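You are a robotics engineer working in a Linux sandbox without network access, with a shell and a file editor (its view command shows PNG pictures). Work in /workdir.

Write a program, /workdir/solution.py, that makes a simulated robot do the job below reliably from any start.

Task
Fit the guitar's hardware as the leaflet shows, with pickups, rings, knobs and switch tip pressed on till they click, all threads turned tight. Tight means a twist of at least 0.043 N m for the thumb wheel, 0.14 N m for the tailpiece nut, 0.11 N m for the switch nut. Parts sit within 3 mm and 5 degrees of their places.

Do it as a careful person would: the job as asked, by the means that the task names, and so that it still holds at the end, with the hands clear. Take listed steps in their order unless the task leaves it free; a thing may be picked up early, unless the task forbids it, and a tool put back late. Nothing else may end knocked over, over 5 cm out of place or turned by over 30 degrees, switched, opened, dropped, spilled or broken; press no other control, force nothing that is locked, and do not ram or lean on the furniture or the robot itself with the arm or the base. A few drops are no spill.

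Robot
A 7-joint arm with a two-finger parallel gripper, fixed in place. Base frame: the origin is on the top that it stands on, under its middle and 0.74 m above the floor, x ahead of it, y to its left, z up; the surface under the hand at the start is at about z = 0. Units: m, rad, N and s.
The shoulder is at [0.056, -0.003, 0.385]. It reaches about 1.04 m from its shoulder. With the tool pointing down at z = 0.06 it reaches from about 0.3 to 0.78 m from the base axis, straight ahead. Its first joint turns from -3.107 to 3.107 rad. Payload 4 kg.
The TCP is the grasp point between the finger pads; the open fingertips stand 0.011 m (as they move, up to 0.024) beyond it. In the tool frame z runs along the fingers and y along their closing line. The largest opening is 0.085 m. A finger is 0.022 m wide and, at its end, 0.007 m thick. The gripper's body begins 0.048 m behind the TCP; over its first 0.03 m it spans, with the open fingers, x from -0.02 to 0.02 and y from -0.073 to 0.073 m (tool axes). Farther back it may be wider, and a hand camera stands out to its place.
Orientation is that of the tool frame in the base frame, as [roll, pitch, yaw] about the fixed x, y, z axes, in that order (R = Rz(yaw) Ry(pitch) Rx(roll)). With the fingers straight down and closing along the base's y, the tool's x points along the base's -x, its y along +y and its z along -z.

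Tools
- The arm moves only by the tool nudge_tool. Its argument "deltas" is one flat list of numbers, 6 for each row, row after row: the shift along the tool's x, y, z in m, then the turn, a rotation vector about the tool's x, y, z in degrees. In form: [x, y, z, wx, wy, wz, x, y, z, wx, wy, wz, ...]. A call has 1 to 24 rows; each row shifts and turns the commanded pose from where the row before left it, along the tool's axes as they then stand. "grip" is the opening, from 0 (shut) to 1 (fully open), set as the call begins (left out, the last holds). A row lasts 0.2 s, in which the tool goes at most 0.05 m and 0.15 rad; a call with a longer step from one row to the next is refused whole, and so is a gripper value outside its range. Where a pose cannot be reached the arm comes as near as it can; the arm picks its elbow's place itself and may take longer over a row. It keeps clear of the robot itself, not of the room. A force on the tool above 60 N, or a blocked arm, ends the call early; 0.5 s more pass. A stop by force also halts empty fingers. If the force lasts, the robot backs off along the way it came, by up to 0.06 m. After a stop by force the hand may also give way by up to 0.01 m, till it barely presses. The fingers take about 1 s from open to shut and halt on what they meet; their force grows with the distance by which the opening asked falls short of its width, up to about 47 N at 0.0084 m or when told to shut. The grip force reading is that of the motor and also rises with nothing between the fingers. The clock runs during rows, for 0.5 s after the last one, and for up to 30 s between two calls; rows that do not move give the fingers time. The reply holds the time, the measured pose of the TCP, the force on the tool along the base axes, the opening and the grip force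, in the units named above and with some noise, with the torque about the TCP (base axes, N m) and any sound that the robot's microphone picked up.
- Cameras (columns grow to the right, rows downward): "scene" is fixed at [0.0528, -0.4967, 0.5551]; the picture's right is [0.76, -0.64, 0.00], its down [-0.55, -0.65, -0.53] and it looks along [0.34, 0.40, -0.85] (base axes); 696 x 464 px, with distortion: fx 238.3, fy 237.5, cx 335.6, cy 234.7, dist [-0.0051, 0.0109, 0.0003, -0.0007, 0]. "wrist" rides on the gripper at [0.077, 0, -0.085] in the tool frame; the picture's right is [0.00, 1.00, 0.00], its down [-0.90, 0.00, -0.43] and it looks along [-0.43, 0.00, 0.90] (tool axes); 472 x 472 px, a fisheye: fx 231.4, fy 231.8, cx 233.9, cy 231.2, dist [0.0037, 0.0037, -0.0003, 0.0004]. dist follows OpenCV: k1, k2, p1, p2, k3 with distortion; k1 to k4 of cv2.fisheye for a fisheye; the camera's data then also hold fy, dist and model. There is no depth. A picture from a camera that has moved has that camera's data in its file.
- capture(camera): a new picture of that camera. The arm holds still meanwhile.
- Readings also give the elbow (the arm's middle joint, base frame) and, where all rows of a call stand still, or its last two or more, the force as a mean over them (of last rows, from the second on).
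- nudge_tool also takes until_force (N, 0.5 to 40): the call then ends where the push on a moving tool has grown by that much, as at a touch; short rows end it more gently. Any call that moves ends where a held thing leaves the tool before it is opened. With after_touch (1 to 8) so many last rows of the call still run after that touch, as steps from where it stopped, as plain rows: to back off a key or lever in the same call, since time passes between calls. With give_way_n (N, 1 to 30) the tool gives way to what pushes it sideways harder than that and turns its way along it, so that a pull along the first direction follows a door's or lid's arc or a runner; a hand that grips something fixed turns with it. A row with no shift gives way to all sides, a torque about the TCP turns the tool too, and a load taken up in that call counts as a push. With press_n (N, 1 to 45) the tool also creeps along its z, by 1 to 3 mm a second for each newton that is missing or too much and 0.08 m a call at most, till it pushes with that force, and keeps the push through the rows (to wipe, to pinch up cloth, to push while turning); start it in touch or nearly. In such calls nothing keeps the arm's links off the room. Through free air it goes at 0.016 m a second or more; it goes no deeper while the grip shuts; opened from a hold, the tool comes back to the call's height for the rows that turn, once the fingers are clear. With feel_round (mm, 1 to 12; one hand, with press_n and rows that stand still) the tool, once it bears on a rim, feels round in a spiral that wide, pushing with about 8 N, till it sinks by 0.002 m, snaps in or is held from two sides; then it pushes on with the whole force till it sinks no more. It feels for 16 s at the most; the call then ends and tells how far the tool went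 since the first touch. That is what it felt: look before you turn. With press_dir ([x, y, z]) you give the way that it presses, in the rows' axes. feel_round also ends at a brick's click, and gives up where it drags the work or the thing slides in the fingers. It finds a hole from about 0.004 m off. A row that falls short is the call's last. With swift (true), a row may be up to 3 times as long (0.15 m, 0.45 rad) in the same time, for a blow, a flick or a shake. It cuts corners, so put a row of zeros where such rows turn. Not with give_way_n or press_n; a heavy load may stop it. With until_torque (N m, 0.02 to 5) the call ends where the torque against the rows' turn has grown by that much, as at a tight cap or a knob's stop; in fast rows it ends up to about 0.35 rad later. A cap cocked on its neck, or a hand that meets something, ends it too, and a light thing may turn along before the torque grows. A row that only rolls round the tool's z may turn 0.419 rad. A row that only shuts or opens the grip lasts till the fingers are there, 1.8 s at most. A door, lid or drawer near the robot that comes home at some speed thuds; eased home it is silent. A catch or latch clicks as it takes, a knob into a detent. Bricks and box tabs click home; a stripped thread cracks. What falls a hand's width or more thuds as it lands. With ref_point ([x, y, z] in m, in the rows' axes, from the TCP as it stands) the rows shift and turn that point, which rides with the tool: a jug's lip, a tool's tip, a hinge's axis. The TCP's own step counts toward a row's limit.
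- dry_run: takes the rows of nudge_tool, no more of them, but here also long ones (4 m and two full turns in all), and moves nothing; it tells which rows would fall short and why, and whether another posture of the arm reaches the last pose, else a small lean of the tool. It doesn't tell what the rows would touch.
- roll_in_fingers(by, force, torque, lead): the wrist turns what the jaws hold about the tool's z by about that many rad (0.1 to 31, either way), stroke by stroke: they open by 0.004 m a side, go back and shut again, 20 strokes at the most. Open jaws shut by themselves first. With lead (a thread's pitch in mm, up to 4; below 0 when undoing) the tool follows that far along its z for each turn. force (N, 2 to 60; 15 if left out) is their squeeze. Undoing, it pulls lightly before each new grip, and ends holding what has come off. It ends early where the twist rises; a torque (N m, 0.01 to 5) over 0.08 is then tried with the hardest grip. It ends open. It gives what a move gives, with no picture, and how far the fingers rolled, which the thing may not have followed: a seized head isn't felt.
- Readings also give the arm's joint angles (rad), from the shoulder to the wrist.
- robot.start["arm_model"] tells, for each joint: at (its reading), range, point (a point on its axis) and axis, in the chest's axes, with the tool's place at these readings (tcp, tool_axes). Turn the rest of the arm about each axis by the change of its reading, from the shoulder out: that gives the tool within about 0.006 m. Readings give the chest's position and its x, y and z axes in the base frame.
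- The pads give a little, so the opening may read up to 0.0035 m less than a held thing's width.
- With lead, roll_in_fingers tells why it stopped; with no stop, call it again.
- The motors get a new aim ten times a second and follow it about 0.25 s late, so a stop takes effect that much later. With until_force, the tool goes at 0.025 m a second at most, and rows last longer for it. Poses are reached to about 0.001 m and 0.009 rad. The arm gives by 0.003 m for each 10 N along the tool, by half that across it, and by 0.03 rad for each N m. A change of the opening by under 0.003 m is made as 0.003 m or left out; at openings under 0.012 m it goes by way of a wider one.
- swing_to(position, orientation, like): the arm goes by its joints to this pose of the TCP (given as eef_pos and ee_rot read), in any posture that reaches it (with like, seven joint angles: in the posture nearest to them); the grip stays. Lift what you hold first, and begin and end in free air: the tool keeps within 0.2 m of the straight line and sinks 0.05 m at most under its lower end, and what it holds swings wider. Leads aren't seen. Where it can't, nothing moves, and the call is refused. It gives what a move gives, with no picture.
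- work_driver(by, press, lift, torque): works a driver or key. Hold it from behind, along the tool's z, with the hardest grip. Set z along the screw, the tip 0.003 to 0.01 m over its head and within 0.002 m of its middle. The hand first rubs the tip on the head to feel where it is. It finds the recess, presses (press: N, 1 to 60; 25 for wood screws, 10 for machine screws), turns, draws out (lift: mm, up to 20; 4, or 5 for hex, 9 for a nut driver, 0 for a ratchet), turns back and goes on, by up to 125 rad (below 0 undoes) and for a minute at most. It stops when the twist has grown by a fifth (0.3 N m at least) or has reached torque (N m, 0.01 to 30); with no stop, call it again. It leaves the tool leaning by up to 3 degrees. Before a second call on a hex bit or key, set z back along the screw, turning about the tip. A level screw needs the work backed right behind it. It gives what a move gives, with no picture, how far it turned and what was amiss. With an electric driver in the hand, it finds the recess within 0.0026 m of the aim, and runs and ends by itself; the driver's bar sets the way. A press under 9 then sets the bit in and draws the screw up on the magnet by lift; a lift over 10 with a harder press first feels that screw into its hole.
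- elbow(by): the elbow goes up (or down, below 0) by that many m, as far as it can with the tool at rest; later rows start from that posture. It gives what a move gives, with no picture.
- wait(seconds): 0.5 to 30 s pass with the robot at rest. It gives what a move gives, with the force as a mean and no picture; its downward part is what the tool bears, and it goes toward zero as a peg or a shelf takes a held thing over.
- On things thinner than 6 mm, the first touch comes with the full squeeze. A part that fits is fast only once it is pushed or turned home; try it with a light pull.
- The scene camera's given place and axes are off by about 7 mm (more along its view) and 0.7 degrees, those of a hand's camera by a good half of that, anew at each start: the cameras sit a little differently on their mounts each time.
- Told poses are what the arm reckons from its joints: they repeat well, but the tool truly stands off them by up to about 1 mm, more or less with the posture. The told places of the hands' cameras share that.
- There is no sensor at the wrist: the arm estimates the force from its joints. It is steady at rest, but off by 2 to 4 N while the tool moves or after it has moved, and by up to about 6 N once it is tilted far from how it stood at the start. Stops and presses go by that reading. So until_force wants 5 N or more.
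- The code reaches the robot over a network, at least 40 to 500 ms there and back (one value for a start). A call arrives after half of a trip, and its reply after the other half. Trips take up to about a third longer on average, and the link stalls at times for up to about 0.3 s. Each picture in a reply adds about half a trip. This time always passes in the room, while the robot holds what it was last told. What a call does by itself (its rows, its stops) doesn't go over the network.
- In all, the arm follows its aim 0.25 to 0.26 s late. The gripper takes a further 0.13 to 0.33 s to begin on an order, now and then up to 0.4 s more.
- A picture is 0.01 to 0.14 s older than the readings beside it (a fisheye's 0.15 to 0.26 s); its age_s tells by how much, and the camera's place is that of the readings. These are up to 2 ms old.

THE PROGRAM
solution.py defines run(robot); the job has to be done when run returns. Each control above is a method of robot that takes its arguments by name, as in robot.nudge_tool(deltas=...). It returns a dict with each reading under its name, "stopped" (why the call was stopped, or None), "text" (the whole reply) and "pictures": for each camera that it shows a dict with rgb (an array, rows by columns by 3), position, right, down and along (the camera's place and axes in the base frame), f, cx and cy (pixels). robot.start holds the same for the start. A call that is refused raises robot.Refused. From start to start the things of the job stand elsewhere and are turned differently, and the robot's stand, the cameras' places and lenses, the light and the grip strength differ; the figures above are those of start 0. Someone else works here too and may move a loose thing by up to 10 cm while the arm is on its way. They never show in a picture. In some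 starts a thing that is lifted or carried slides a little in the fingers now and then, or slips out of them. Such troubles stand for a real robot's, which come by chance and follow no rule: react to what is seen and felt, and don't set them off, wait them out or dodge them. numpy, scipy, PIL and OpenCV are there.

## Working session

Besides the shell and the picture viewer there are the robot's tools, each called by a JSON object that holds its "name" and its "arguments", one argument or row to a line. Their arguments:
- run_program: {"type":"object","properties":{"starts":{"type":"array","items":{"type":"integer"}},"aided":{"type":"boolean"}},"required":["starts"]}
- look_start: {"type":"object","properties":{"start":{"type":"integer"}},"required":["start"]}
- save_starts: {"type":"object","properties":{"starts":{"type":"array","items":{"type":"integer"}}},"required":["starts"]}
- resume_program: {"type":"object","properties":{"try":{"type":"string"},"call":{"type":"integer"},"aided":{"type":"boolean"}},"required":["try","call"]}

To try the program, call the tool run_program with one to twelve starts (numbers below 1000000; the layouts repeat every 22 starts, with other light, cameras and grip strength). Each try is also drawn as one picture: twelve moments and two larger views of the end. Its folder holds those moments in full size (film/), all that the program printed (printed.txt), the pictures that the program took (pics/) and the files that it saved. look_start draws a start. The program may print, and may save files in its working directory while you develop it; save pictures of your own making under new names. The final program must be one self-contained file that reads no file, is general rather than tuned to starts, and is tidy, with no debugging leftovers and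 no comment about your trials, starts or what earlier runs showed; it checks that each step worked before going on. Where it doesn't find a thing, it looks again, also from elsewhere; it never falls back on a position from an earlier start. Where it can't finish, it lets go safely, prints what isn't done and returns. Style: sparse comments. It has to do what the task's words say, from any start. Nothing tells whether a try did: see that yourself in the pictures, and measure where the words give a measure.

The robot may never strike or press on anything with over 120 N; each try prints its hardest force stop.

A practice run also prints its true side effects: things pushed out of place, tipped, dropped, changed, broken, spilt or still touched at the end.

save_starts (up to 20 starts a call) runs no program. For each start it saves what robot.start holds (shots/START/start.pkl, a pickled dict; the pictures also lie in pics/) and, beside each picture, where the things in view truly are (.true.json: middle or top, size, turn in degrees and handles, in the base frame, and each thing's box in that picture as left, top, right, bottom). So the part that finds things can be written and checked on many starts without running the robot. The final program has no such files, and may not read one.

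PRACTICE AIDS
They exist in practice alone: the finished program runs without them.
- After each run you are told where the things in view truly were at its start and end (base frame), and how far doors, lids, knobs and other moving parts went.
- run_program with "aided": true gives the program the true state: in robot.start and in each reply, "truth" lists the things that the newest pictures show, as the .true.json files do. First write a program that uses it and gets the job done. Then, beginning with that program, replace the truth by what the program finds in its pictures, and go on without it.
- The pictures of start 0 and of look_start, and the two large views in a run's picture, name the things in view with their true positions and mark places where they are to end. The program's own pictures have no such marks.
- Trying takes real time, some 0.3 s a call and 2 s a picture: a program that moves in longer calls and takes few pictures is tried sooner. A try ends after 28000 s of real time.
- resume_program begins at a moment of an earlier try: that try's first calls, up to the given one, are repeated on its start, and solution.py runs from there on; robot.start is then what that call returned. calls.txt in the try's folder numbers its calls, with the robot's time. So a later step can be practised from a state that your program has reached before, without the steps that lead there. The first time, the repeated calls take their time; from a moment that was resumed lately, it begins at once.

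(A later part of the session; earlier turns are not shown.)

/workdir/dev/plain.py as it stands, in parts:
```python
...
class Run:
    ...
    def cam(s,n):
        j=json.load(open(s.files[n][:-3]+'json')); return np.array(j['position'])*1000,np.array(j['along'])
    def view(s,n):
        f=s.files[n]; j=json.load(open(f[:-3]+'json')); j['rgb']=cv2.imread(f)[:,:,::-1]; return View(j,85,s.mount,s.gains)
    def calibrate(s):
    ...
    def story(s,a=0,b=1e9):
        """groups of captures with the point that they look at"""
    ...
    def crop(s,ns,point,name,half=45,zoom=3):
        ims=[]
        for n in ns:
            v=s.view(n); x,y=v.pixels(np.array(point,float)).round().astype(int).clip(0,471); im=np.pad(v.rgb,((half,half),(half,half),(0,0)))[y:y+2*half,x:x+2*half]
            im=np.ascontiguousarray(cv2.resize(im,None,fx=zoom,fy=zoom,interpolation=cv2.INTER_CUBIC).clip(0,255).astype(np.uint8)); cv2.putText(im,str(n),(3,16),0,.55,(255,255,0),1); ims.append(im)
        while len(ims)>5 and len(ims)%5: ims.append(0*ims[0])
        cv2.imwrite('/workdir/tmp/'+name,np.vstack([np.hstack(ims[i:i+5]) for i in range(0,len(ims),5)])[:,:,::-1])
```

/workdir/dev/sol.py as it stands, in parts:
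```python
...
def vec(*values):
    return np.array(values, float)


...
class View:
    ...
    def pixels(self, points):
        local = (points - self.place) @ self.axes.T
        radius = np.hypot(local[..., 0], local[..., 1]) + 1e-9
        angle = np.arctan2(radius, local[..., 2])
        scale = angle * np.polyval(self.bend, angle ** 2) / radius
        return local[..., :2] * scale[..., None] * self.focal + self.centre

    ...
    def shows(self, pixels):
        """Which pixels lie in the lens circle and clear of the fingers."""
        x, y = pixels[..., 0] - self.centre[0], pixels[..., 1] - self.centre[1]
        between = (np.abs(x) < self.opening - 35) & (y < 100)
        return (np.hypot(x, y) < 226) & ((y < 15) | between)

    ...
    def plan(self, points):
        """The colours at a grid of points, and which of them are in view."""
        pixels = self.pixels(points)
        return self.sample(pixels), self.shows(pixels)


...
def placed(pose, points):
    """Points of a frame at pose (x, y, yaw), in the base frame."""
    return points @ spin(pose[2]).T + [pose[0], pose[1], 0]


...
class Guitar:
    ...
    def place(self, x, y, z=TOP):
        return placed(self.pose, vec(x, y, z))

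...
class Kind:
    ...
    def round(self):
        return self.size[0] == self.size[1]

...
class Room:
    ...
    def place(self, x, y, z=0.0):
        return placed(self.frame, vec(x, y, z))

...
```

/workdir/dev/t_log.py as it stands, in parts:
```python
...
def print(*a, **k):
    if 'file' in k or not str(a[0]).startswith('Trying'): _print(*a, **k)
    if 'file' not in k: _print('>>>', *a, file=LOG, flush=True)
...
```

```bash
cd /workdir; sed -n '186,222p;316,337p;372,416p' runs/048_start105/calls.txt | awk '{printf "%s:%s(%s) ",$1,substr($4,1,1),$2}'; echo; cat dev/t_log.py | cut -c1-200
```

```text
186:c(381.7) 187:n(384.5) 188:s(390.9) 189:s(394.5) 190:n(398.0) 191:n(399.2) 192:n(400.5) 193:n(401.7) 194:n(403.4) 195:n(405.2) 196:n(406.3) 197:s(410.6) 198:n(411.8) 199:n(413.3) 200:n(414.4) 201:n(415.6) 202:n(416.8) 203:n(419.5) 204:n(421.1) 205:n(422.7) 206:n(423.4) 207:n(425.2) 208:s(427.4) 209:w(428.4) 210:c(428.5) 211:n(430.6) 212:s(432.5) 213:n(433.7) 214:n(434.8) 215:n(436.0) 216:n(439.0) 217:n(440.0) 218:n(440.9) 219:n(442.1) 220:s(444.7) 221:n(446.2) 222:n(448.2) 316:c(711.1) 317:n(715.2) 318:s(721.7) 319:s(725.1) 320:n(728.7) 321:n(729.9) 322:n(731.0) 323:n(732.1) 324:n(734.0) 325:n(735.7) 326:n(736.9) 327:s(740.0) 328:s(743.1) 329:n(744.2) 330:n(745.7) 331:n(746.9) 332:n(749.6) 333:n(754.5) 334:n(755.7) 335:n(757.2) 336:n(759.0) 337:s(761.0) 372:n(843.8) 373:n(845.6) 374:s(850.8) 375:s(854.6) 376:n(856.7) 377:n(857.9) 378:n(859.0) 379:n(860.2) 380:n(861.5) 381:n(863.3) 382:n(864.0) 383:s(864.8) 384:n(866.0) 385:n(867.6) 386:n(868.7) 387:n(870.2) 388:n(873.7) 389:n(874.9) 390:n(876.5) 391:n(878.1) 392:n(878.9) 393:n(880.4) 394:s(882.2) 395:w(883.3) 396:c(883.3) 397:n(885.4) 398:s(887.2) 399:n(888.4) 400:n(889.4) 401:n(890.5) 402:n(893.4) 403:n(894.4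) 404:n(895.3) 405:n(896.7) 406:s(898.8) 407:n(900.4) 408:n(902.4) 409:n(903.5) 410:n(907.0) 411:n(909.0) 412:n(910.5) 413:n(911.3) 414:n(913.0) 415:s(914.8) 416:w(915.9) 
import pickle, io, time, traceback
np.set_printoptions(suppress=True, linewidth=200, precision=1)
NAMES={'guitar bridge':BRIDGE,'guitar tailpiece':TAILPIECE,'switch plate':PLATE,'guitar pickup':SILVER_PICKUP,'pickup ring':RING,'thumb wheel':WHEEL,'tailpiece nut':CAP,'volume knob':GOLD_KNOB,'tone k
STD = ('time', 'eef_pos', 'ee_rot', 'contact_force', 'torque', 'opening', 'finger_force', 'joint angles', 'elbow', 'joints allow', 'chest', 'mean force')
CONST = list(LOOKS) + JOBS + [Part, Room, Guitar, Chain, Grasp]
STATE = None; FIX = 0; FIRST = 0; LAST = 99; ONLY = None
class Pk(pickle._Pickler):
    def persistent_id(s, o): return next((str(i) for i, c in enumerate(CONST) if c is o), None)
class Upk(pickle.Unpickler):
    def persistent_load(s, i): return CONST[int(i)]
class Spy:
    def __init__(s, robot): s.r = robot; s.start = robot.start; s.Refused = robot.Refused; s.n = 0; s.truth = []; s.trace = open('trace.txt', 'w'); s.pics = []; s.t = 0
    def __getattr__(s, k):
        def f(**kw):
            s.n += 1
            who = '>'.join({fr.name: 0 for fr in traceback.extract_stack()[:-1] if fr.name not in ('_run_module_as_main', '_run_code', 'call', 'send', 'run', '<module>', 'work', 'insist', 'wrapped', '
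            d = {a: b for a, b in kw.items() if a not in ('deltas', 'like', 'orientation', 'position', 'ref_point', 'press_dir')}
            try: rep = getattr(s.r, k)(**kw)
            except s.Refused as e:
                s.n -= 1; print(s.n, who, k, 'REFUSED', e, np.round(kw.get('position', 0), 3), np.round(kw.get('like', 0), 2).tolist(), file=s.trace, flush=True); raise
            if k == 'capture':
                s.truth = rep.get('truth', []); print(s.n, 'capture', len(s.pics), file=s.trace); s.pics.append(s.n)
            else:
                s.t = rep['time']
                att = np.degrees(attitude(Rotation.from_euler('xyz', rep['ee_rot']).as_matrix()))
                print(s.n, '%.0f' % s.t, who, k[:5], len(kw.get('deltas', ())) // 6, d or '', np.array(rep['eef_pos']) * 1000, att, 'F', np.array(rep['contact_force']), 'w %.1f %.0fN' % (rep['opening'
                      [l[:110] for l in rep['text'].split('\n') if not l.startswith(STD)] or '', file=s.trace, flush=True)
            return rep
        return f
class Done(Exception): pass
LOG = open('log.txt', 'w'); _print = print
def print(*a, **k):
    if 'file' in k or not str(a[0]).startswith('Trying'): _print(*a, **k)
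    if 'file' not in k: _print('>>>', *a, file=LOG, flush=True)
class Dev(Fitter):
    def __init__(s, robot):
        if STATE:
            s.shunned = []; s.__dict__.update(Upk(io.BytesIO(bytes.fromhex(STATE))).load()); s.robot = robot; robot.n = s.n + FIX; s.read(robot.start)
        else: super().__init__(robot)
        s.shots = []
    def say(s, *a): print('[%d %.0fs]' % (s.robot.n, s.robot.t), *a, file=LOG, flush=True)
    def err(s, part):
        T = [t for t in s.robot.truth if t['name'] in NAMES and NAMES[t['name']].size == part.kind.size]
        t = min(T, key=lambda t: apart(np.array(t['centre']) * 1000, part.centre), default=None)
        if t is None or apart(np.array(t['centre']) * 1000, part.centre) > 120: return ''
        return 'err %s dyaw %.0f tilt %s' % (part.centre - np.array(t['centre']) * 1000, 0 if part.kind.round else np.degrees(wrap(bearing(part.axes[:, 0]) - np.radians(t['yaw']), PI)), t['tilt'])
    def desc(s, p): return '%s %.2f %s t%.0f%s' % (p.kind.name, p.score, unplaced(s.room.frame, p.centre).round(), np.degrees(p.tilt), '*' * int(p.tumbled))
    def look(s):
        v = super().look(); s.shots.append((s.robot.n, v.told, v.focal, v.centre, v.bend, v.opening, s.robot.truth))
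        return v
    def dump(s, name):
        s.n = s.robot.n; f = io.BytesIO(); Pk(f).dump({k: v for k, v in s.__dict__.items() if k not in ('robot', 'shots')}); open(name, 'wb').write(f.getvalue())
        pickle.dump(s.shots, open('shots.pkl', 'wb'))
    def calibrate(s):
        super().calibrate(); s.say('guitar', s.room.guitar.pose * [1, 1, 57.3], 'mount', s.mount, 'gains', s.gains * 10)
    def register(s):
        super().register(); s.say('register', (s.room.guitar.pose - s.room.frame) * [1, 1, 57.3])
    def push_neck(s, turn, pull):
        s.say('turn by %.1f pull %.0f' % (np.degrees(turn), pull)); super().push_neck(turn, pull)
    def noted(s, what, t, n):
        r = s.room
        s.say('noted', len(s.shots) - n, what, '%.0fs' % (time.process_time() - t), 'rail', bool(r.rail), len(r.stand_ups), len(r.loose), 'lack', [k.name for k in {j.kind for j in JOBS} if sum(p.kind 
    def survey(s, *a):
        t, n = time.process_time(), len(s.shots); super().survey(*a); s.noted('survey', t, n)
    def search(s):
        t, n, p = time.process_time(), len(s.shots), s.astray; s.dump('search%04d.pkl' % s.robot.n); super().search(); s.noted('search ' + s.desc(p), t, n)
    def inspect(s, guess):
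        p = super().inspect(guess); s.say('inspect', s.desc(guess), '->', p and s.desc(p), p and s.err(p)); return p
    def pick(s, part, take):
        s.say('pick', np.degrees(attitude(take.pose[1])), 'w %.0f %.0f' % (take.grasp.width, take.opening), take.shift if take.shift.any() else ''); super().pick(part, take)
    def put_down(s, job=None):
        super().put_down(job); s.say('put down', s.desc(s.room.loose[-1]), np.degrees(attitude(s.axes)))
    def drag(s, part):
        a = s.desc(part); r = super().drag(part); s.say('drag', a, r, s.desc(part), np.degrees(attitude(s.axes))); return r
    def put_on(s, job):
        super().put_on(job); s.say('put on', np.degrees(attitude(s.axes)))
    def touch(s, job, height):
        h = super().touch(job, height); s.say('touch', h and round(h, 1), 'home', job.kind.home, np.degrees(attitude(s.axes)), 'clicked' if s.clicked else ''); return h
    def call(s, name, *a, **k):
        super().call(name, *a, **k)
        if name == 'roll_in_fingers': s.say('roll', 'twist' in s.text)
    def fit(s, job):
        i = JOBS.index(job)
        if i > LAST: raise Done
        if not os.path.exists('state%02d.pkl' % i): s.dump('state%02d.pkl' % i); s.say('JOB', i, job.kind.name)
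        super().fit(job)
    def work(s):
        if not STATE:
            s.insist(s.calibrate); s.insist(s.survey)
        for i, job in enumerate(JOBS):
            if job not in s.room.fitted and (ONLY is None or i in ONLY):
                s.insist(s.fit, job)
import os, resource
def run(robot):
    f = Dev(Spy(robot))
    try:
        for step in (f.work, lambda: f.insist(f.withdraw)):
            try: step()
            except Trouble as e: print('Stopped:', e)
            except Done: pass
    except Exception: print(traceback.format_exc()[-1500:])
    f.dump('state99.pkl')
    print('Not done:', [j.kind.name for j in JOBS if j not in f.room.fitted], 'cpu %.0f' % time.process_time(), 'MB', resource.getrusage(0).ru_maxrss // 1000)
```

View /workdir/runs/048_start91/film.png

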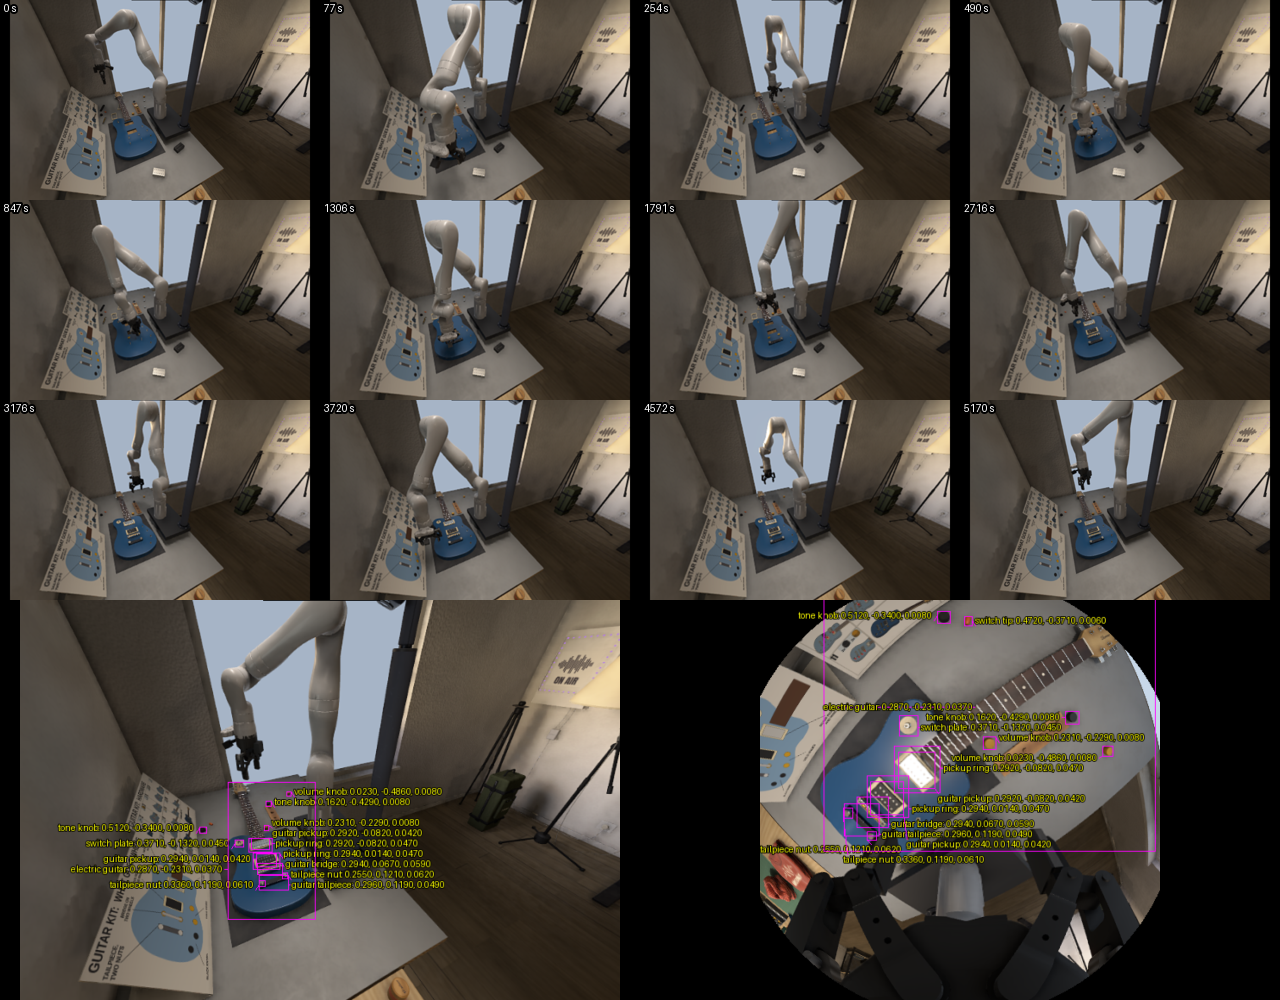

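```bash
cd /workdir; cat > tmp/r54.py <<'EOF'
import sys,time; sys.path.insert(0,'/workdir/dev')
from plain import *
np.set_printoptions(suppress=True,precision=0,linewidth=200)
r=Run(sys.argv[1]); S=r.story(int(sys.argv[2]),int(sys.argv[3])); out=[]; run=0
for n,t,p,b,k in S:
    if b>7 or k: out.append('\n[%d moves%s]'%(b,' ROLL'*k))
    if min(abs(p[2]-z) for z in (310,170))<2:
        run+=1
        if run>1: continue
        out.append('%d:SURVEY'%n); continue
    run=0
    out.append('%d:%s'%(n,'OV' if abs(p[2]-300)<2 else 'RG' if abs(p[2]-290)<2 else '(%d,%d,%d)'%tuple(p)))
print(' '.join(out))
EOF
grep -n roll runs/048_start91/calls.txt | tr '\n' ' '; python tmp/r54.py 048_start91 1080 2500
```

```text
275:275 610.4 s roll_in_fingers 411:411 948.5 s roll_in_fingers 609:609 1421.2 s roll_in_fingers 750:750 1783.3 s roll_in_fingers 
[14 moves] 1090:RG 1093:RG 1097:RG 1101:SURVEY 
[22 moves] 1134:OV 
[14 moves] 1149:RG 1153:RG 1157:RG 
[21 moves] 1179:OV 1182:OV 1185:OV 1190:(113,-352,183) 1196:(223,-346,183) 1202:(150,-281,184) 
[22 moves] 1225:OV 
[10 moves] 1236:OV 1240:OV 1243:OV 1246:OV 1249:OV 1253:(113,-400,185) 1258:(222,-399,185) 1264:(152,-329,186) 
[22 moves] 1287:OV 1290:(348,-203,319) 1293:(441,-80,319) 1296:(304,-99,319) 1299:(390,-208,319) 
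[12 moves] 1312:OV 1317:OV 1320:(349,-203,320) 1323:(442,-80,319) 1326:(305,-99,319) 1329:(390,-208,319) 1332:(306,-205,218) 1336:(383,-126,217) 1340:(284,-127,218) 1344:(390,-155,218) 
[11 moves] 1356:(305,-205,218) 1359:(390,-156,218) 1363:(304,-108,218) 1368:(424,-155,202) 
[12 moves] 1381:(353,-253,218) 1384:(433,-180,218) 1387:(335,-175,219) 1390:(380,-263,218) 1393:(341,-273,272) 1396:(453,-168,273) 1399:(315,-163,272) 1402:(379,-285,273) 1405:(356,-232,233) 1408:(433,-154,233) 1411:(335,-155,233) 1414:(385,-240,233) 1417:(345,-252,315) 1420:(452,-142,316) 1423:(314,-144,316) 1426:(384,-263,316) 1430:(294,-166,222) 1434:(363,-81,222) 1437:(266,-91,222) 1441:(374,-108,222) 1444:(285,-186,328) 1447:(381,-67,328) 1451:(244,-82,328) 1455:(326,-193,328) 1460:(120,-225,176) 1465:(218,-228,176) 1472:(170,-111,265) 1477:(247,-245,160) 1481:SURVEY 1552:(472,63,192) 1557:(469,172,192) 1562:(401,101,192) 1567:(497,79,192) 1571:(479,41,275) 1574:(474,195,275) 1577:(401,60,275) 1580:(511,175,275) 1585:(354,218,172) 1591:SURVEY 1596:(274,217,172) 1601:(328,312,172) 1605:(370,201,275) 1608:(292,335,275) 1611:(258,201,275) 1614:(333,335,275) 1618:(473,207,189) 1623:(438,311,189) 1628:(395,222,189) 1633:(467,306,188) 1637:(486,188,275) 1640:(436,334,276) 1643:(375,210,276) 1646:(476,326,275) 1650:(493,122,174) 1655:(478,230,174) 1660:(419,151,175) 1665:(516,140,174) 1669:(502,101,276) 1672:(481,253,275) 1675:(397,142,275) 1678:(535,127,276) 1681:(396,167,224) 1684:(358,269,224) 1687:(317,180,224) 1690:(415,189,224) 1693:(409,148,316) 1696:(357,293,315) 1699:(298,167,315) 1702:(436,180,316) 1706:SURVEY 1725:(497,70,275) 1728:(485,224,276) 1731:(396,119,276) 1734:(522,207,275) 1738:SURVEY 1759:(482,32,276) 1762:(481,186,275) 1765:(385,87,275) 1768:(518,52,276) 1772:(540,166,174) 1777:(520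,274,174) 1782:(465,193,174) 1787:(562,186,174) 1791:(550,146,272) 1794:(522,297,272) 1797:(443,182,273) 1800:(582,173,272) 1804:(554,279,176) 1809:(516,382,176) 1814:(475,292,176) 1819:(546,377,175) 1823:(567,260,273) 1826:(515,405,272) 1829:(457,280,272) 1832:(556,398,272) 1836:SURVEY 
[15 moves] 1867:RG 1870:RG 1874:RG 
[14 moves] 1889:RG 1892:RG 1896:RG 1899:SURVEY 1981:(504,176,276) 1984:(460,324,275) 1987:(394,202,276) 1990:(533,206,275) 1994:(477,64,179) 1999:(474,174,179) 2004:(447,63,179) 2009:(500,160,178) 2014:(473,38,178) 2019:(477,147,179) 2024:(420,55,179) 2029:(448,149,179) 
[16 moves] 2046:RG 2049:RG 2052:RG 
[12 moves] 2065:RG 2069:RG 2072:RG 2075:SURVEY 
[14 moves] 2157:RG 2160:RG 2164:RG 2168:(438,-182,190) 2173:(498,-89,189) 2178:(402,-111,190) 2183:(468,-184,190) 2187:(431,-204,275) 2190:(515,-74,275) 2193:(380,-103,275) 2196:(474,-206,275) 2199:SURVEY 2284:(497,179,177) 2289:(471,285,177) 2294:(421,200,177) 2299:(499,278,177) 2303:(508,160,276) 2306:(471,309,275) 2309:(401,189,276) 2312:(539,187,275) 
[14 moves] 2327:RG 2330:RG 2334:RG 
[12 moves] 2347:RG 2351:RG 2355:RG 2358:SURVEY 2443:(498,182,176) 2448:(471,288,175) 2453:(421,203,176) 2458:(519,203,175) 2462:(509,161,275) 2465:(471,311,275) 2468:(401,192,276) 2471:(539,191,276) 
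[15 moves] 2487:RG 2490:RG 2494:RG
```

```bash
cd /workdir; cat > tmp/r55.py <<'EOF'
import sys,time; sys.path.insert(0,'/workdir/dev')
from plain import *
r=Run(sys.argv[1]); ns=list(map(int,sys.argv[2:])); ims=[]
for n in ns:
    im=cv2.imread(r.files[n])[10:330,20:452].copy(); cv2.putText(im,str(n),(3,16),0,.55,(0,255,255),1); ims.append(im)
while len(ims)%3: ims.append(0*ims[0])
cv2.imwrite('/workdir/tmp/a.png',np.vstack([np.hstack(ims[i:i+3]) for i in range(0,len(ims),3)]))
EOF
python tmp/r55.py 048_start91 1264 1287 1290 1296 1312 1317 1320 1326 1332; sed -n '1264,1318p' runs/048_start91/calls.txt | awk '{printf "%s:%s(%s) ",$1,substr($4,1,1),$2}'
```

```text
1264:c(2682.0) 1265:n(2683.6) 1266:n(2685.3) 1267:s(2688.5) 1268:s(2691.8) 1269:n(2695.3) 1270:n(2696.6) 1271:n(2698.0) 1272:n(2699.3) 1273:n(2700.5) 1274:n(2701.8) 1275:n(2703.1) 1276:n(2705.0) 1277:n(2706.9) 1278:n(2708.2) 1279:s(2711.4) 1280:n(2712.6) 1281:n(2713.6) 1282:n(2714.7) 1283:n(2716.3) 1284:n(2718.2) 1285:s(2720.6) 1286:w(2721.8) 1287:c(2722.0) 1288:s(2724.9) 1289:w(2726.0) 1290:c(2726.2) 1291:s(2728.2) 1292:w(2729.3) 1293:c(2729.5) 1294:s(2734.1) 1295:w(2735.3) 1296:c(2735.5) 1297:s(2740.1) 1298:w(2741.3) 1299:c(2741.5) 1300:n(2753.1) 1301:s(2754.8) 1302:n(2755.9) 1303:n(2757.0) 1304:n(2758.2) 1305:n(2759.5) 1306:n(2763.5) 1307:n(2765.0) 1308:n(2765.9) 1309:n(2767.9) 1310:s(2770.5) 1311:w(2771.6) 1312:c(2771.8) 1313:n(2772.8) 1314:n(2774.4) 1315:s(2775.8) 1316:w(2777.0) 1317:c(2777.2) 1318:s(2780.1) 
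```

View /workdir/tmp/a.png

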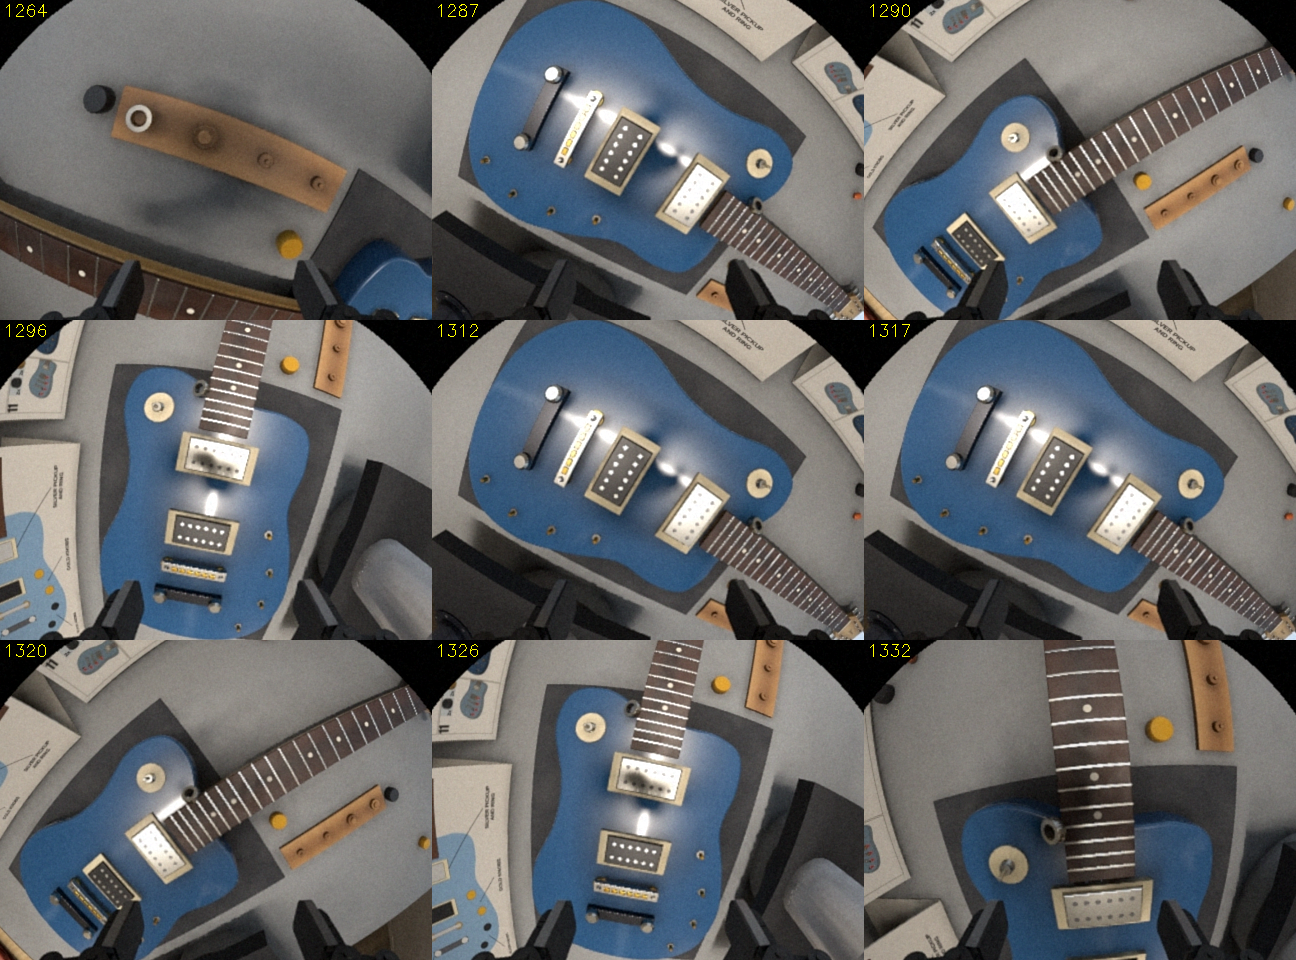

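```bash
cd /workdir; python - <<'EOF'
import sys; sys.path.insert(0,'/workdir/dev')
from plain import *
r=Run('048_start91').calibrate()
r.crop([1332,1336,1340,1344,1356,1359,1363,1368,1381,1384,1387,1390,1393,1396,1402],(325,-165,45),'a.png',half=55,zoom=2.3)
EOF
sed -n '1344,1381p' runs/048_start91/calls.txt | awk '{printf "%s:%s(%s) ",$1,substr($4,1,1),$2}'
```

```text
1344:c(2842.1) 1345:n(2847.1) 1346:s(2848.8) 1347:n(2850.1) 1348:n(2851.4) 1349:n(2852.7) 1350:n(2853.9) 1351:n(2857.2) 1352:n(2858.8) 1353:n(2861.0) 1354:s(2865.8) 1355:w(2866.9) 1356:c(2867.1) 1357:s(2871.5) 1358:w(2872.7) 1359:c(2872.8) 1360:s(2876.3) 1361:s(2879.7) 1362:w(2880.9) 1363:c(2881.1) 1364:s(2886.2) 1365:s(2891.3) 1366:n(2892.2) 1367:w(2893.4) 1368:c(2893.6) 1369:n(2897.3) 1370:n(2899.3) 1371:s(2904.3) 1372:n(2905.7) 1373:n(2906.9) 1374:n(2910.6) 1375:n(2915.2) 1376:n(2916.9) 1377:n(2918.2) 1378:n(2920.2) 1379:s(2922.1) 1380:w(2923.3) 1381:c(2923.5) 
```

View /workdir/tmp/a.png

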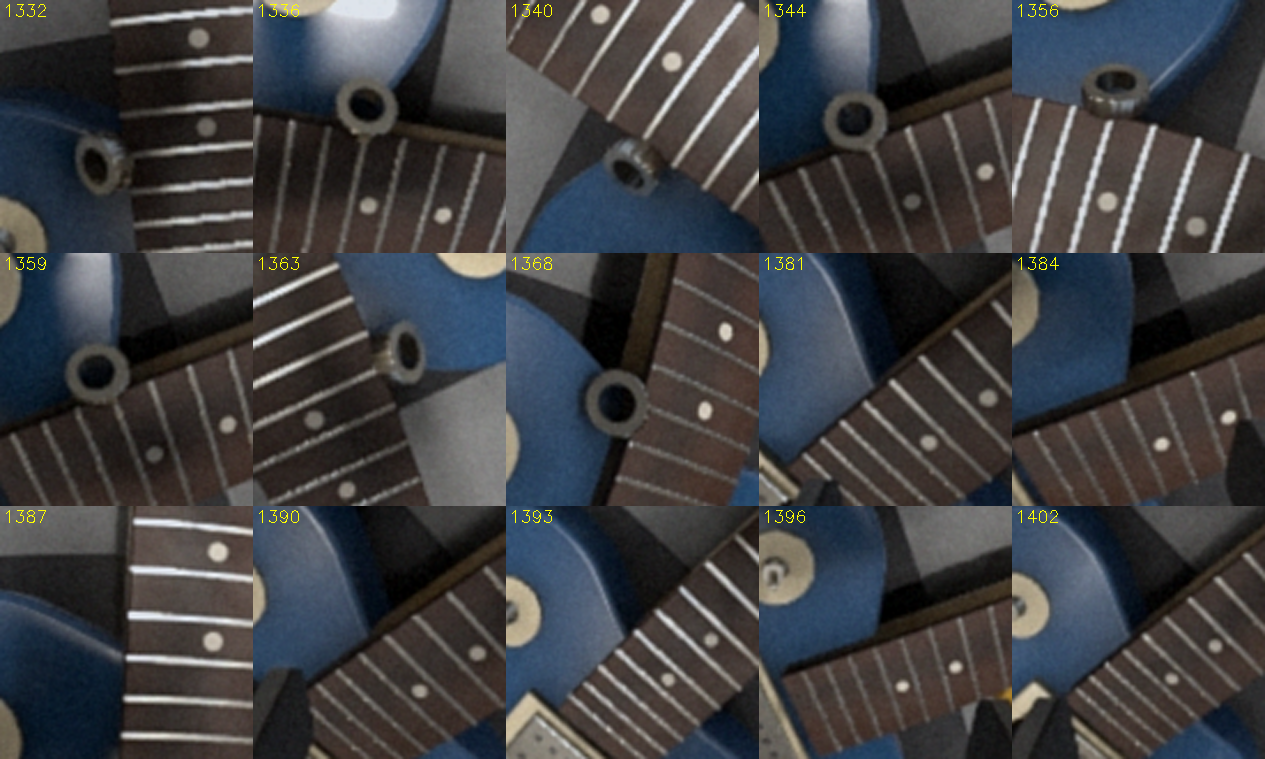

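```bash
cd /workdir; python - <<'EOF'
import sys; sys.path.insert(0,'/workdir/dev')
from plain import *
r=Run('048_start91').calibrate()
P=vec(300,-195,7); L=[]
for n in r.ns:
    if n>1380:
        p,_=r.cam(n); d=p-P; el=np.degrees(math.atan2(d[2],abs(d[0])))
        if el<62 and np.linalg.norm(d)<330:
            v=r.view(n)
            if v.shows(v.pixels(P)): L.append((n,round(el),round(np.linalg.norm(d)),p.round()))
for l in L: print(l)
r.crop([l[0] for l in L][:20],P,'a.png',half=55,zoom=2.3)
EOF
```

```text
(1384, 58, 250, array([ 433., -180.,  218.]))
(1396, 60, 308, array([ 454., -169.,  273.]))
(1408, 59, 266, array([ 434., -154.,  234.]))
(1537, 48, 225, array([ 151., -238.,  170.]))
(1967, 48, 236, array([ 152., -278.,  170.]))
(2132, 48, 225, array([ 151., -239.,  171.]))
(2178, 61, 226, array([ 402., -111.,  190.]))
```

View /workdir/tmp/a.png

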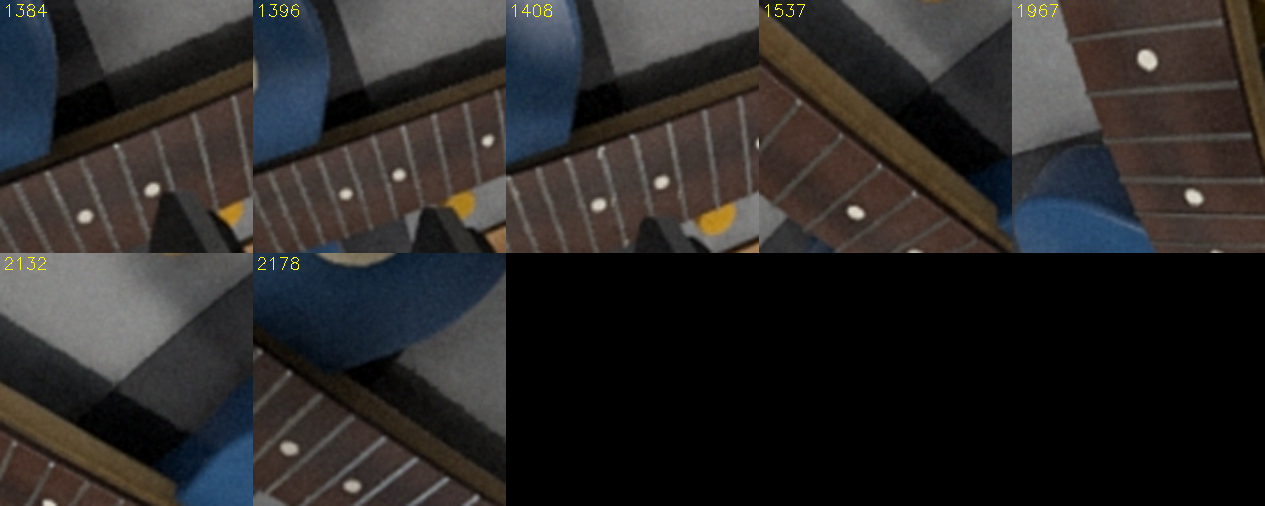

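```bash
cd /workdir; cat > tmp/r56.py <<'EOF'
import sys; sys.path.insert(0,'/workdir/dev')
from plain import *
r=Run(sys.argv[1]).calibrate(); a,b=map(int,sys.argv[2:4]); z=float(sys.argv[4]) if len(sys.argv)>4 else 5
y,x=np.meshgrid(np.arange(-800,620,1.1),np.arange(-450,450,1.1)); P=placed(r.room.frame,np.dstack([x,y,0*x+z]))
best=np.full(x.shape,1e9); out=np.zeros((*x.shape,3),np.uint8)
for n in r.ns:
    if a<=n<=b:
        v=r.view(n); rgb,sh=v.plan(P); d=np.where(sh,np.linalg.norm(P-v.place,axis=2)**2/v.place[2],1e9); m=d<best; best[m]=d[m]; out[m]=(255*(rgb[m].clip(0,255)/255)**.7)
cv2.imwrite('/workdir/tmp/a.png',out[:,:,::-1])
EOF
python tmp/r56.py 048_start91 1481 1550
```

```text
(no output)
```

View /workdir/tmp/a.png

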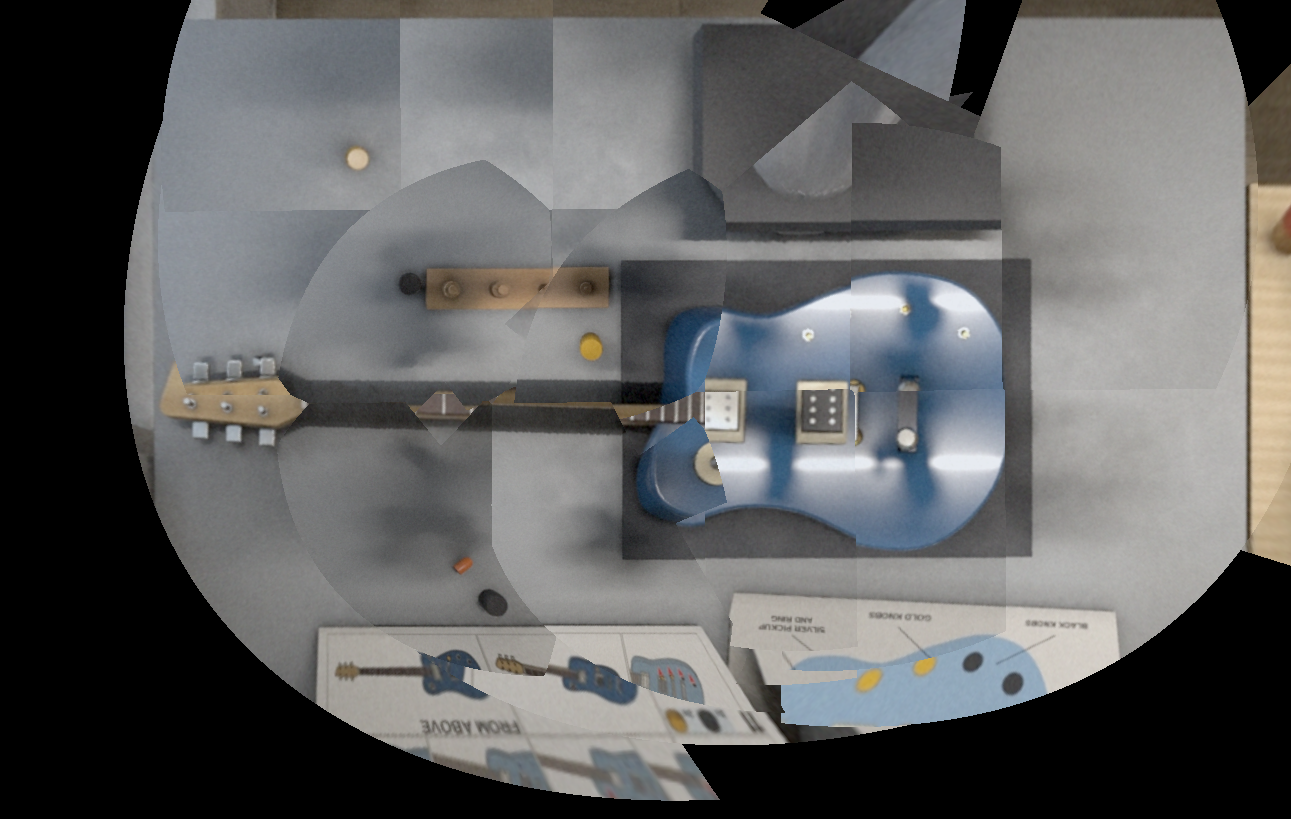

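```bash
cd /workdir; python - <<'EOF'
import sys; sys.path.insert(0,'/workdir/dev')
from plain import *
r=Run('048_start91').calibrate()
P=r.room.place(-50,-512,5); L=[]
for n in r.ns:
    p,_=r.cam(n); d=p-P
    if np.linalg.norm(d)<345:
        v=r.view(n)
        if v.shows(v.pixels(P)): L.append((n,round(np.linalg.norm(d))))
print(L)
ns=[l[0] for l in L if l[0]<130][:3]+[l[0] for l in L if l[0]>1380][:12]
r.crop(ns,P,'a.png',half=42,zoom=3)
EOF
```

```text
[(67, 307), (70, 344), (425, 281), (1111, 294), (1190, 327), (1496, 341), (1499, 322), (1920, 307), (1923, 344), (2090, 341), (2093, 322), (2217, 343), (2220, 311), (2376, 343), (2379, 311)]
```

View /workdir/tmp/a.png

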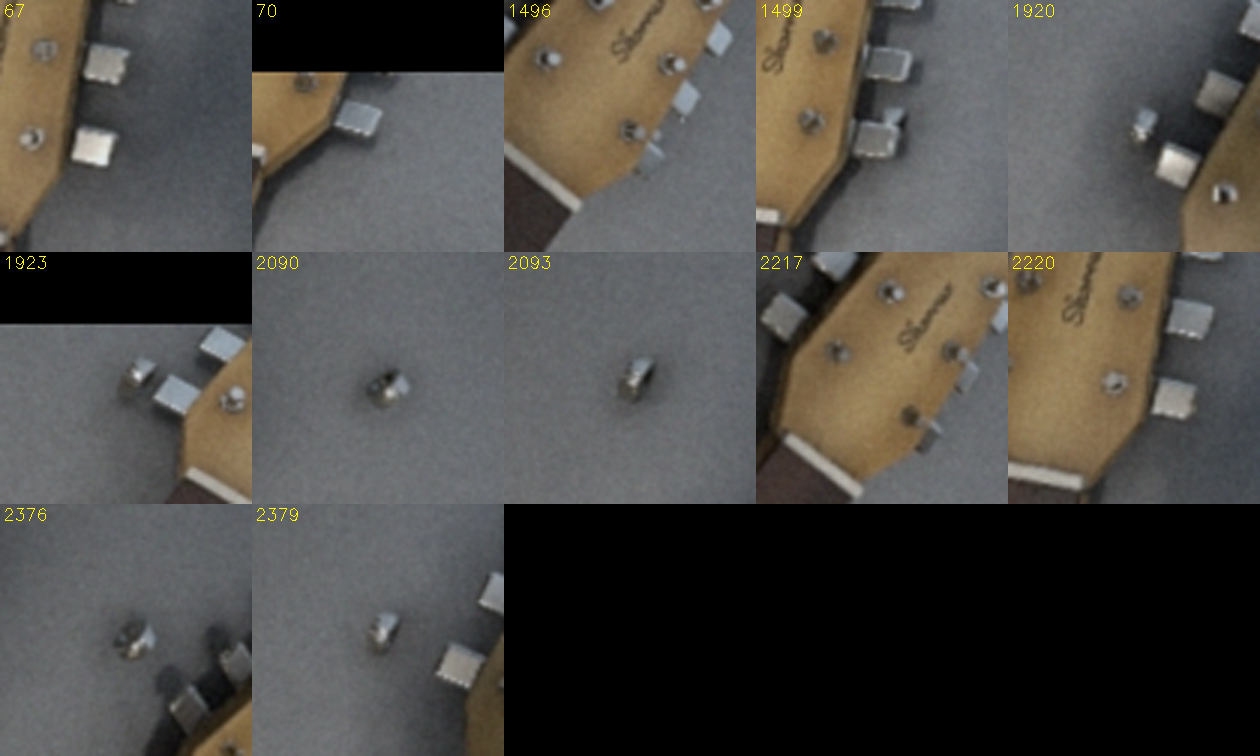

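```bash
cd /workdir; grep -n roll runs/048_start103/calls.txt | tr '\n' ' '; python tmp/r54.py 048_start103 600 1500 | cut -c1-5000; python - <<'EOF'
import sys; sys.path.insert(0,'/workdir/dev')
from plain import *
r=Run('048_start103').calibrate()
P=vec(286,-345,61); L=[]
for n in r.ns:
    p,_=r.cam(n); d=p-P
    if np.linalg.norm(d)<300 and n>740:
        v=r.view(n)
        if v.shows(v.pixels(P)): L.append((n,round(np.linalg.norm(d))))
print(L)
r.crop([l[0] for l in L][:20],P,'a.png',half=50,zoom=2.4)
EOF
```

```text
248:248 552.2 s roll_in_fingers 382:382 878.1 s roll_in_fingers 599:599 1374.0 s roll_in_fingers 
[104 moves ROLL] 606:OV 609:OV 613:(49,-470,172) 618:(157,-489,172) 623:(99,-409,172) 
[19 moves] 643:OV 646:(259,-374,328) 649:(400,-311,328) 652:(271,-262,329) 655:(292,-399,329) 
[12 moves] 668:OV 673:OV 676:(314,111,327) 679:(247,251,327) 683:(201,120,327) 687:(289,247,327) 691:(258,-377,227) 694:(361,-339,227) 697:(272,-297,227) 700:(356,-368,227) 704:SURVEY 771:(477,91,178) 776:(468,200,178) 781:(405,124,178) 786:(501,108,178) 790:(485,69,276) 793:(470,222,276) 796:(383,116,275) 799:(519,92,276) 803:(494,239,175) 808:(455,342,175) 813:(415,251,176) 818:(513,261,175) 822:(507,220,276) 825:(453,364,275) 828:(396,238,276) 831:(533,251,275) 835:SURVEY 850:(435,237,172) 854:(493,113,276) 857:(465,265,276) 860:(387,152,275) 863:(505,251,276) 867:SURVEY 872:(472,187,172) 878:(407,114,172) 884:SURVEY 888:(485,56,276) 891:(477,209,276) 894:(384,106,276) 897:(520,79,275) 901:(483,110,175) 906:(469,219,176) 911:(409,140,176) 916:(506,128,175) 920:(491,89,275) 923:(472,242,276) 926:(382,174,276) 929:(524,115,276) 933:(523,250,173) 938:(485,353,174) 943:(444,265,174) 948:(542,272,174) 952:(536,231,273) 955:(484,376,273) 958:(425,251,272) 961:(562,263,272) 965:(521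,400,174) 970:(464,493,174) 975:(441,398,174) 980:(535,426,174) 984:(538,384,273) 987:(458,515,273) 990:(425,381,273) 993:(558,420,272) 997:(491,253,172) 1002:(450,355,172) 1007:(412,263,173) 1012:(510,275,172) 1016:(505,234,275) 1019:(447,377,276) 1022:(393,251,275) 1025:(530,267,275) 1029:(415,254,176) 1034:(363,351,175) 1039:(335,256,175) 1044:(431,279,175) 1048:(431,237,275) 1051:(358,374,275) 1054:(318,242,275) 1057:(452,272,275) 1061:(503,207,175) 1066:(473,311,175) 1071:(418,252,175) 1076:(524,228,175) 
[15 moves] 1092:RG 1095:RG 1099:RG 
[14 moves] 1114:RG 1118:RG 1122:RG 1125:SURVEY 1210:(516,186,275) 1213:(471,334,275) 1216:(406,212,275) 1219:(544,217,275) 1223:(480,119,178) 1228:(464,228,177) 1233:(452,115,178) 1238:(492,217,178) 1242:(490,98,316) 1245:(467,251,315) 1248:(384,140,316) 1251:(506,235,315) 1255:SURVEY 1274:(516,187,272) 1277:(473,334,272) 1280:(395,251,272) 1283:(545,217,272) 1287:SURVEY 1306:(533,179,272) 1309:(494,327,272) 1312:(424,208,272) 1315:(563,208,272) 1319:SURVEY 1338:(493,113,315) 1341:(466,265,315) 1344:(388,151,315) 1347:(525,140,315) 1351:(493,242,172) 1356:(454,345,172) 1361:(413,255,173) 1366:(511,265,172) 1370:(506,224,275) 1373:(451,368,275) 1376:(395,241,275) 1379:(532,256,275) 1382:(381,242,218) 1385:(327,337,219) 1388:(287,266,218) 1391:(397,267,219) 1394:(398,225,275) 1397:(321,359,275) 1400:(264,261,275) 1403:(419,261,275) 1407:(477,89,177) 1412:(468,198,178) 1417:(421,99,177) 1422:(438,195,178) 1426:(485,67,275) 1429:(472,220,275) 1432:(419,128,284) 1435:(509,203,275) 1439:(518,58,173) 1444:(520,167,173) 1449:(449,98,173) 1454:(544,72,173) 1458:(523,36,273) 1461:(525,188,273) 1464:(426,92,272) 1467:(560,55,272) 1471:SURVEY 1492:(482,38,275) 1495:(479,191,275) 1498:(383,134,275)
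[(1140, 289), (1149, 262), (1152, 288), (1188, 193), (1557, 272), (1560, 296), (1563, 299), (1566, 275), (2002, 276), (2011, 264), (2456, 277), (2465, 264), (2533, 204), (2536, 167), (2542, 197)]
```

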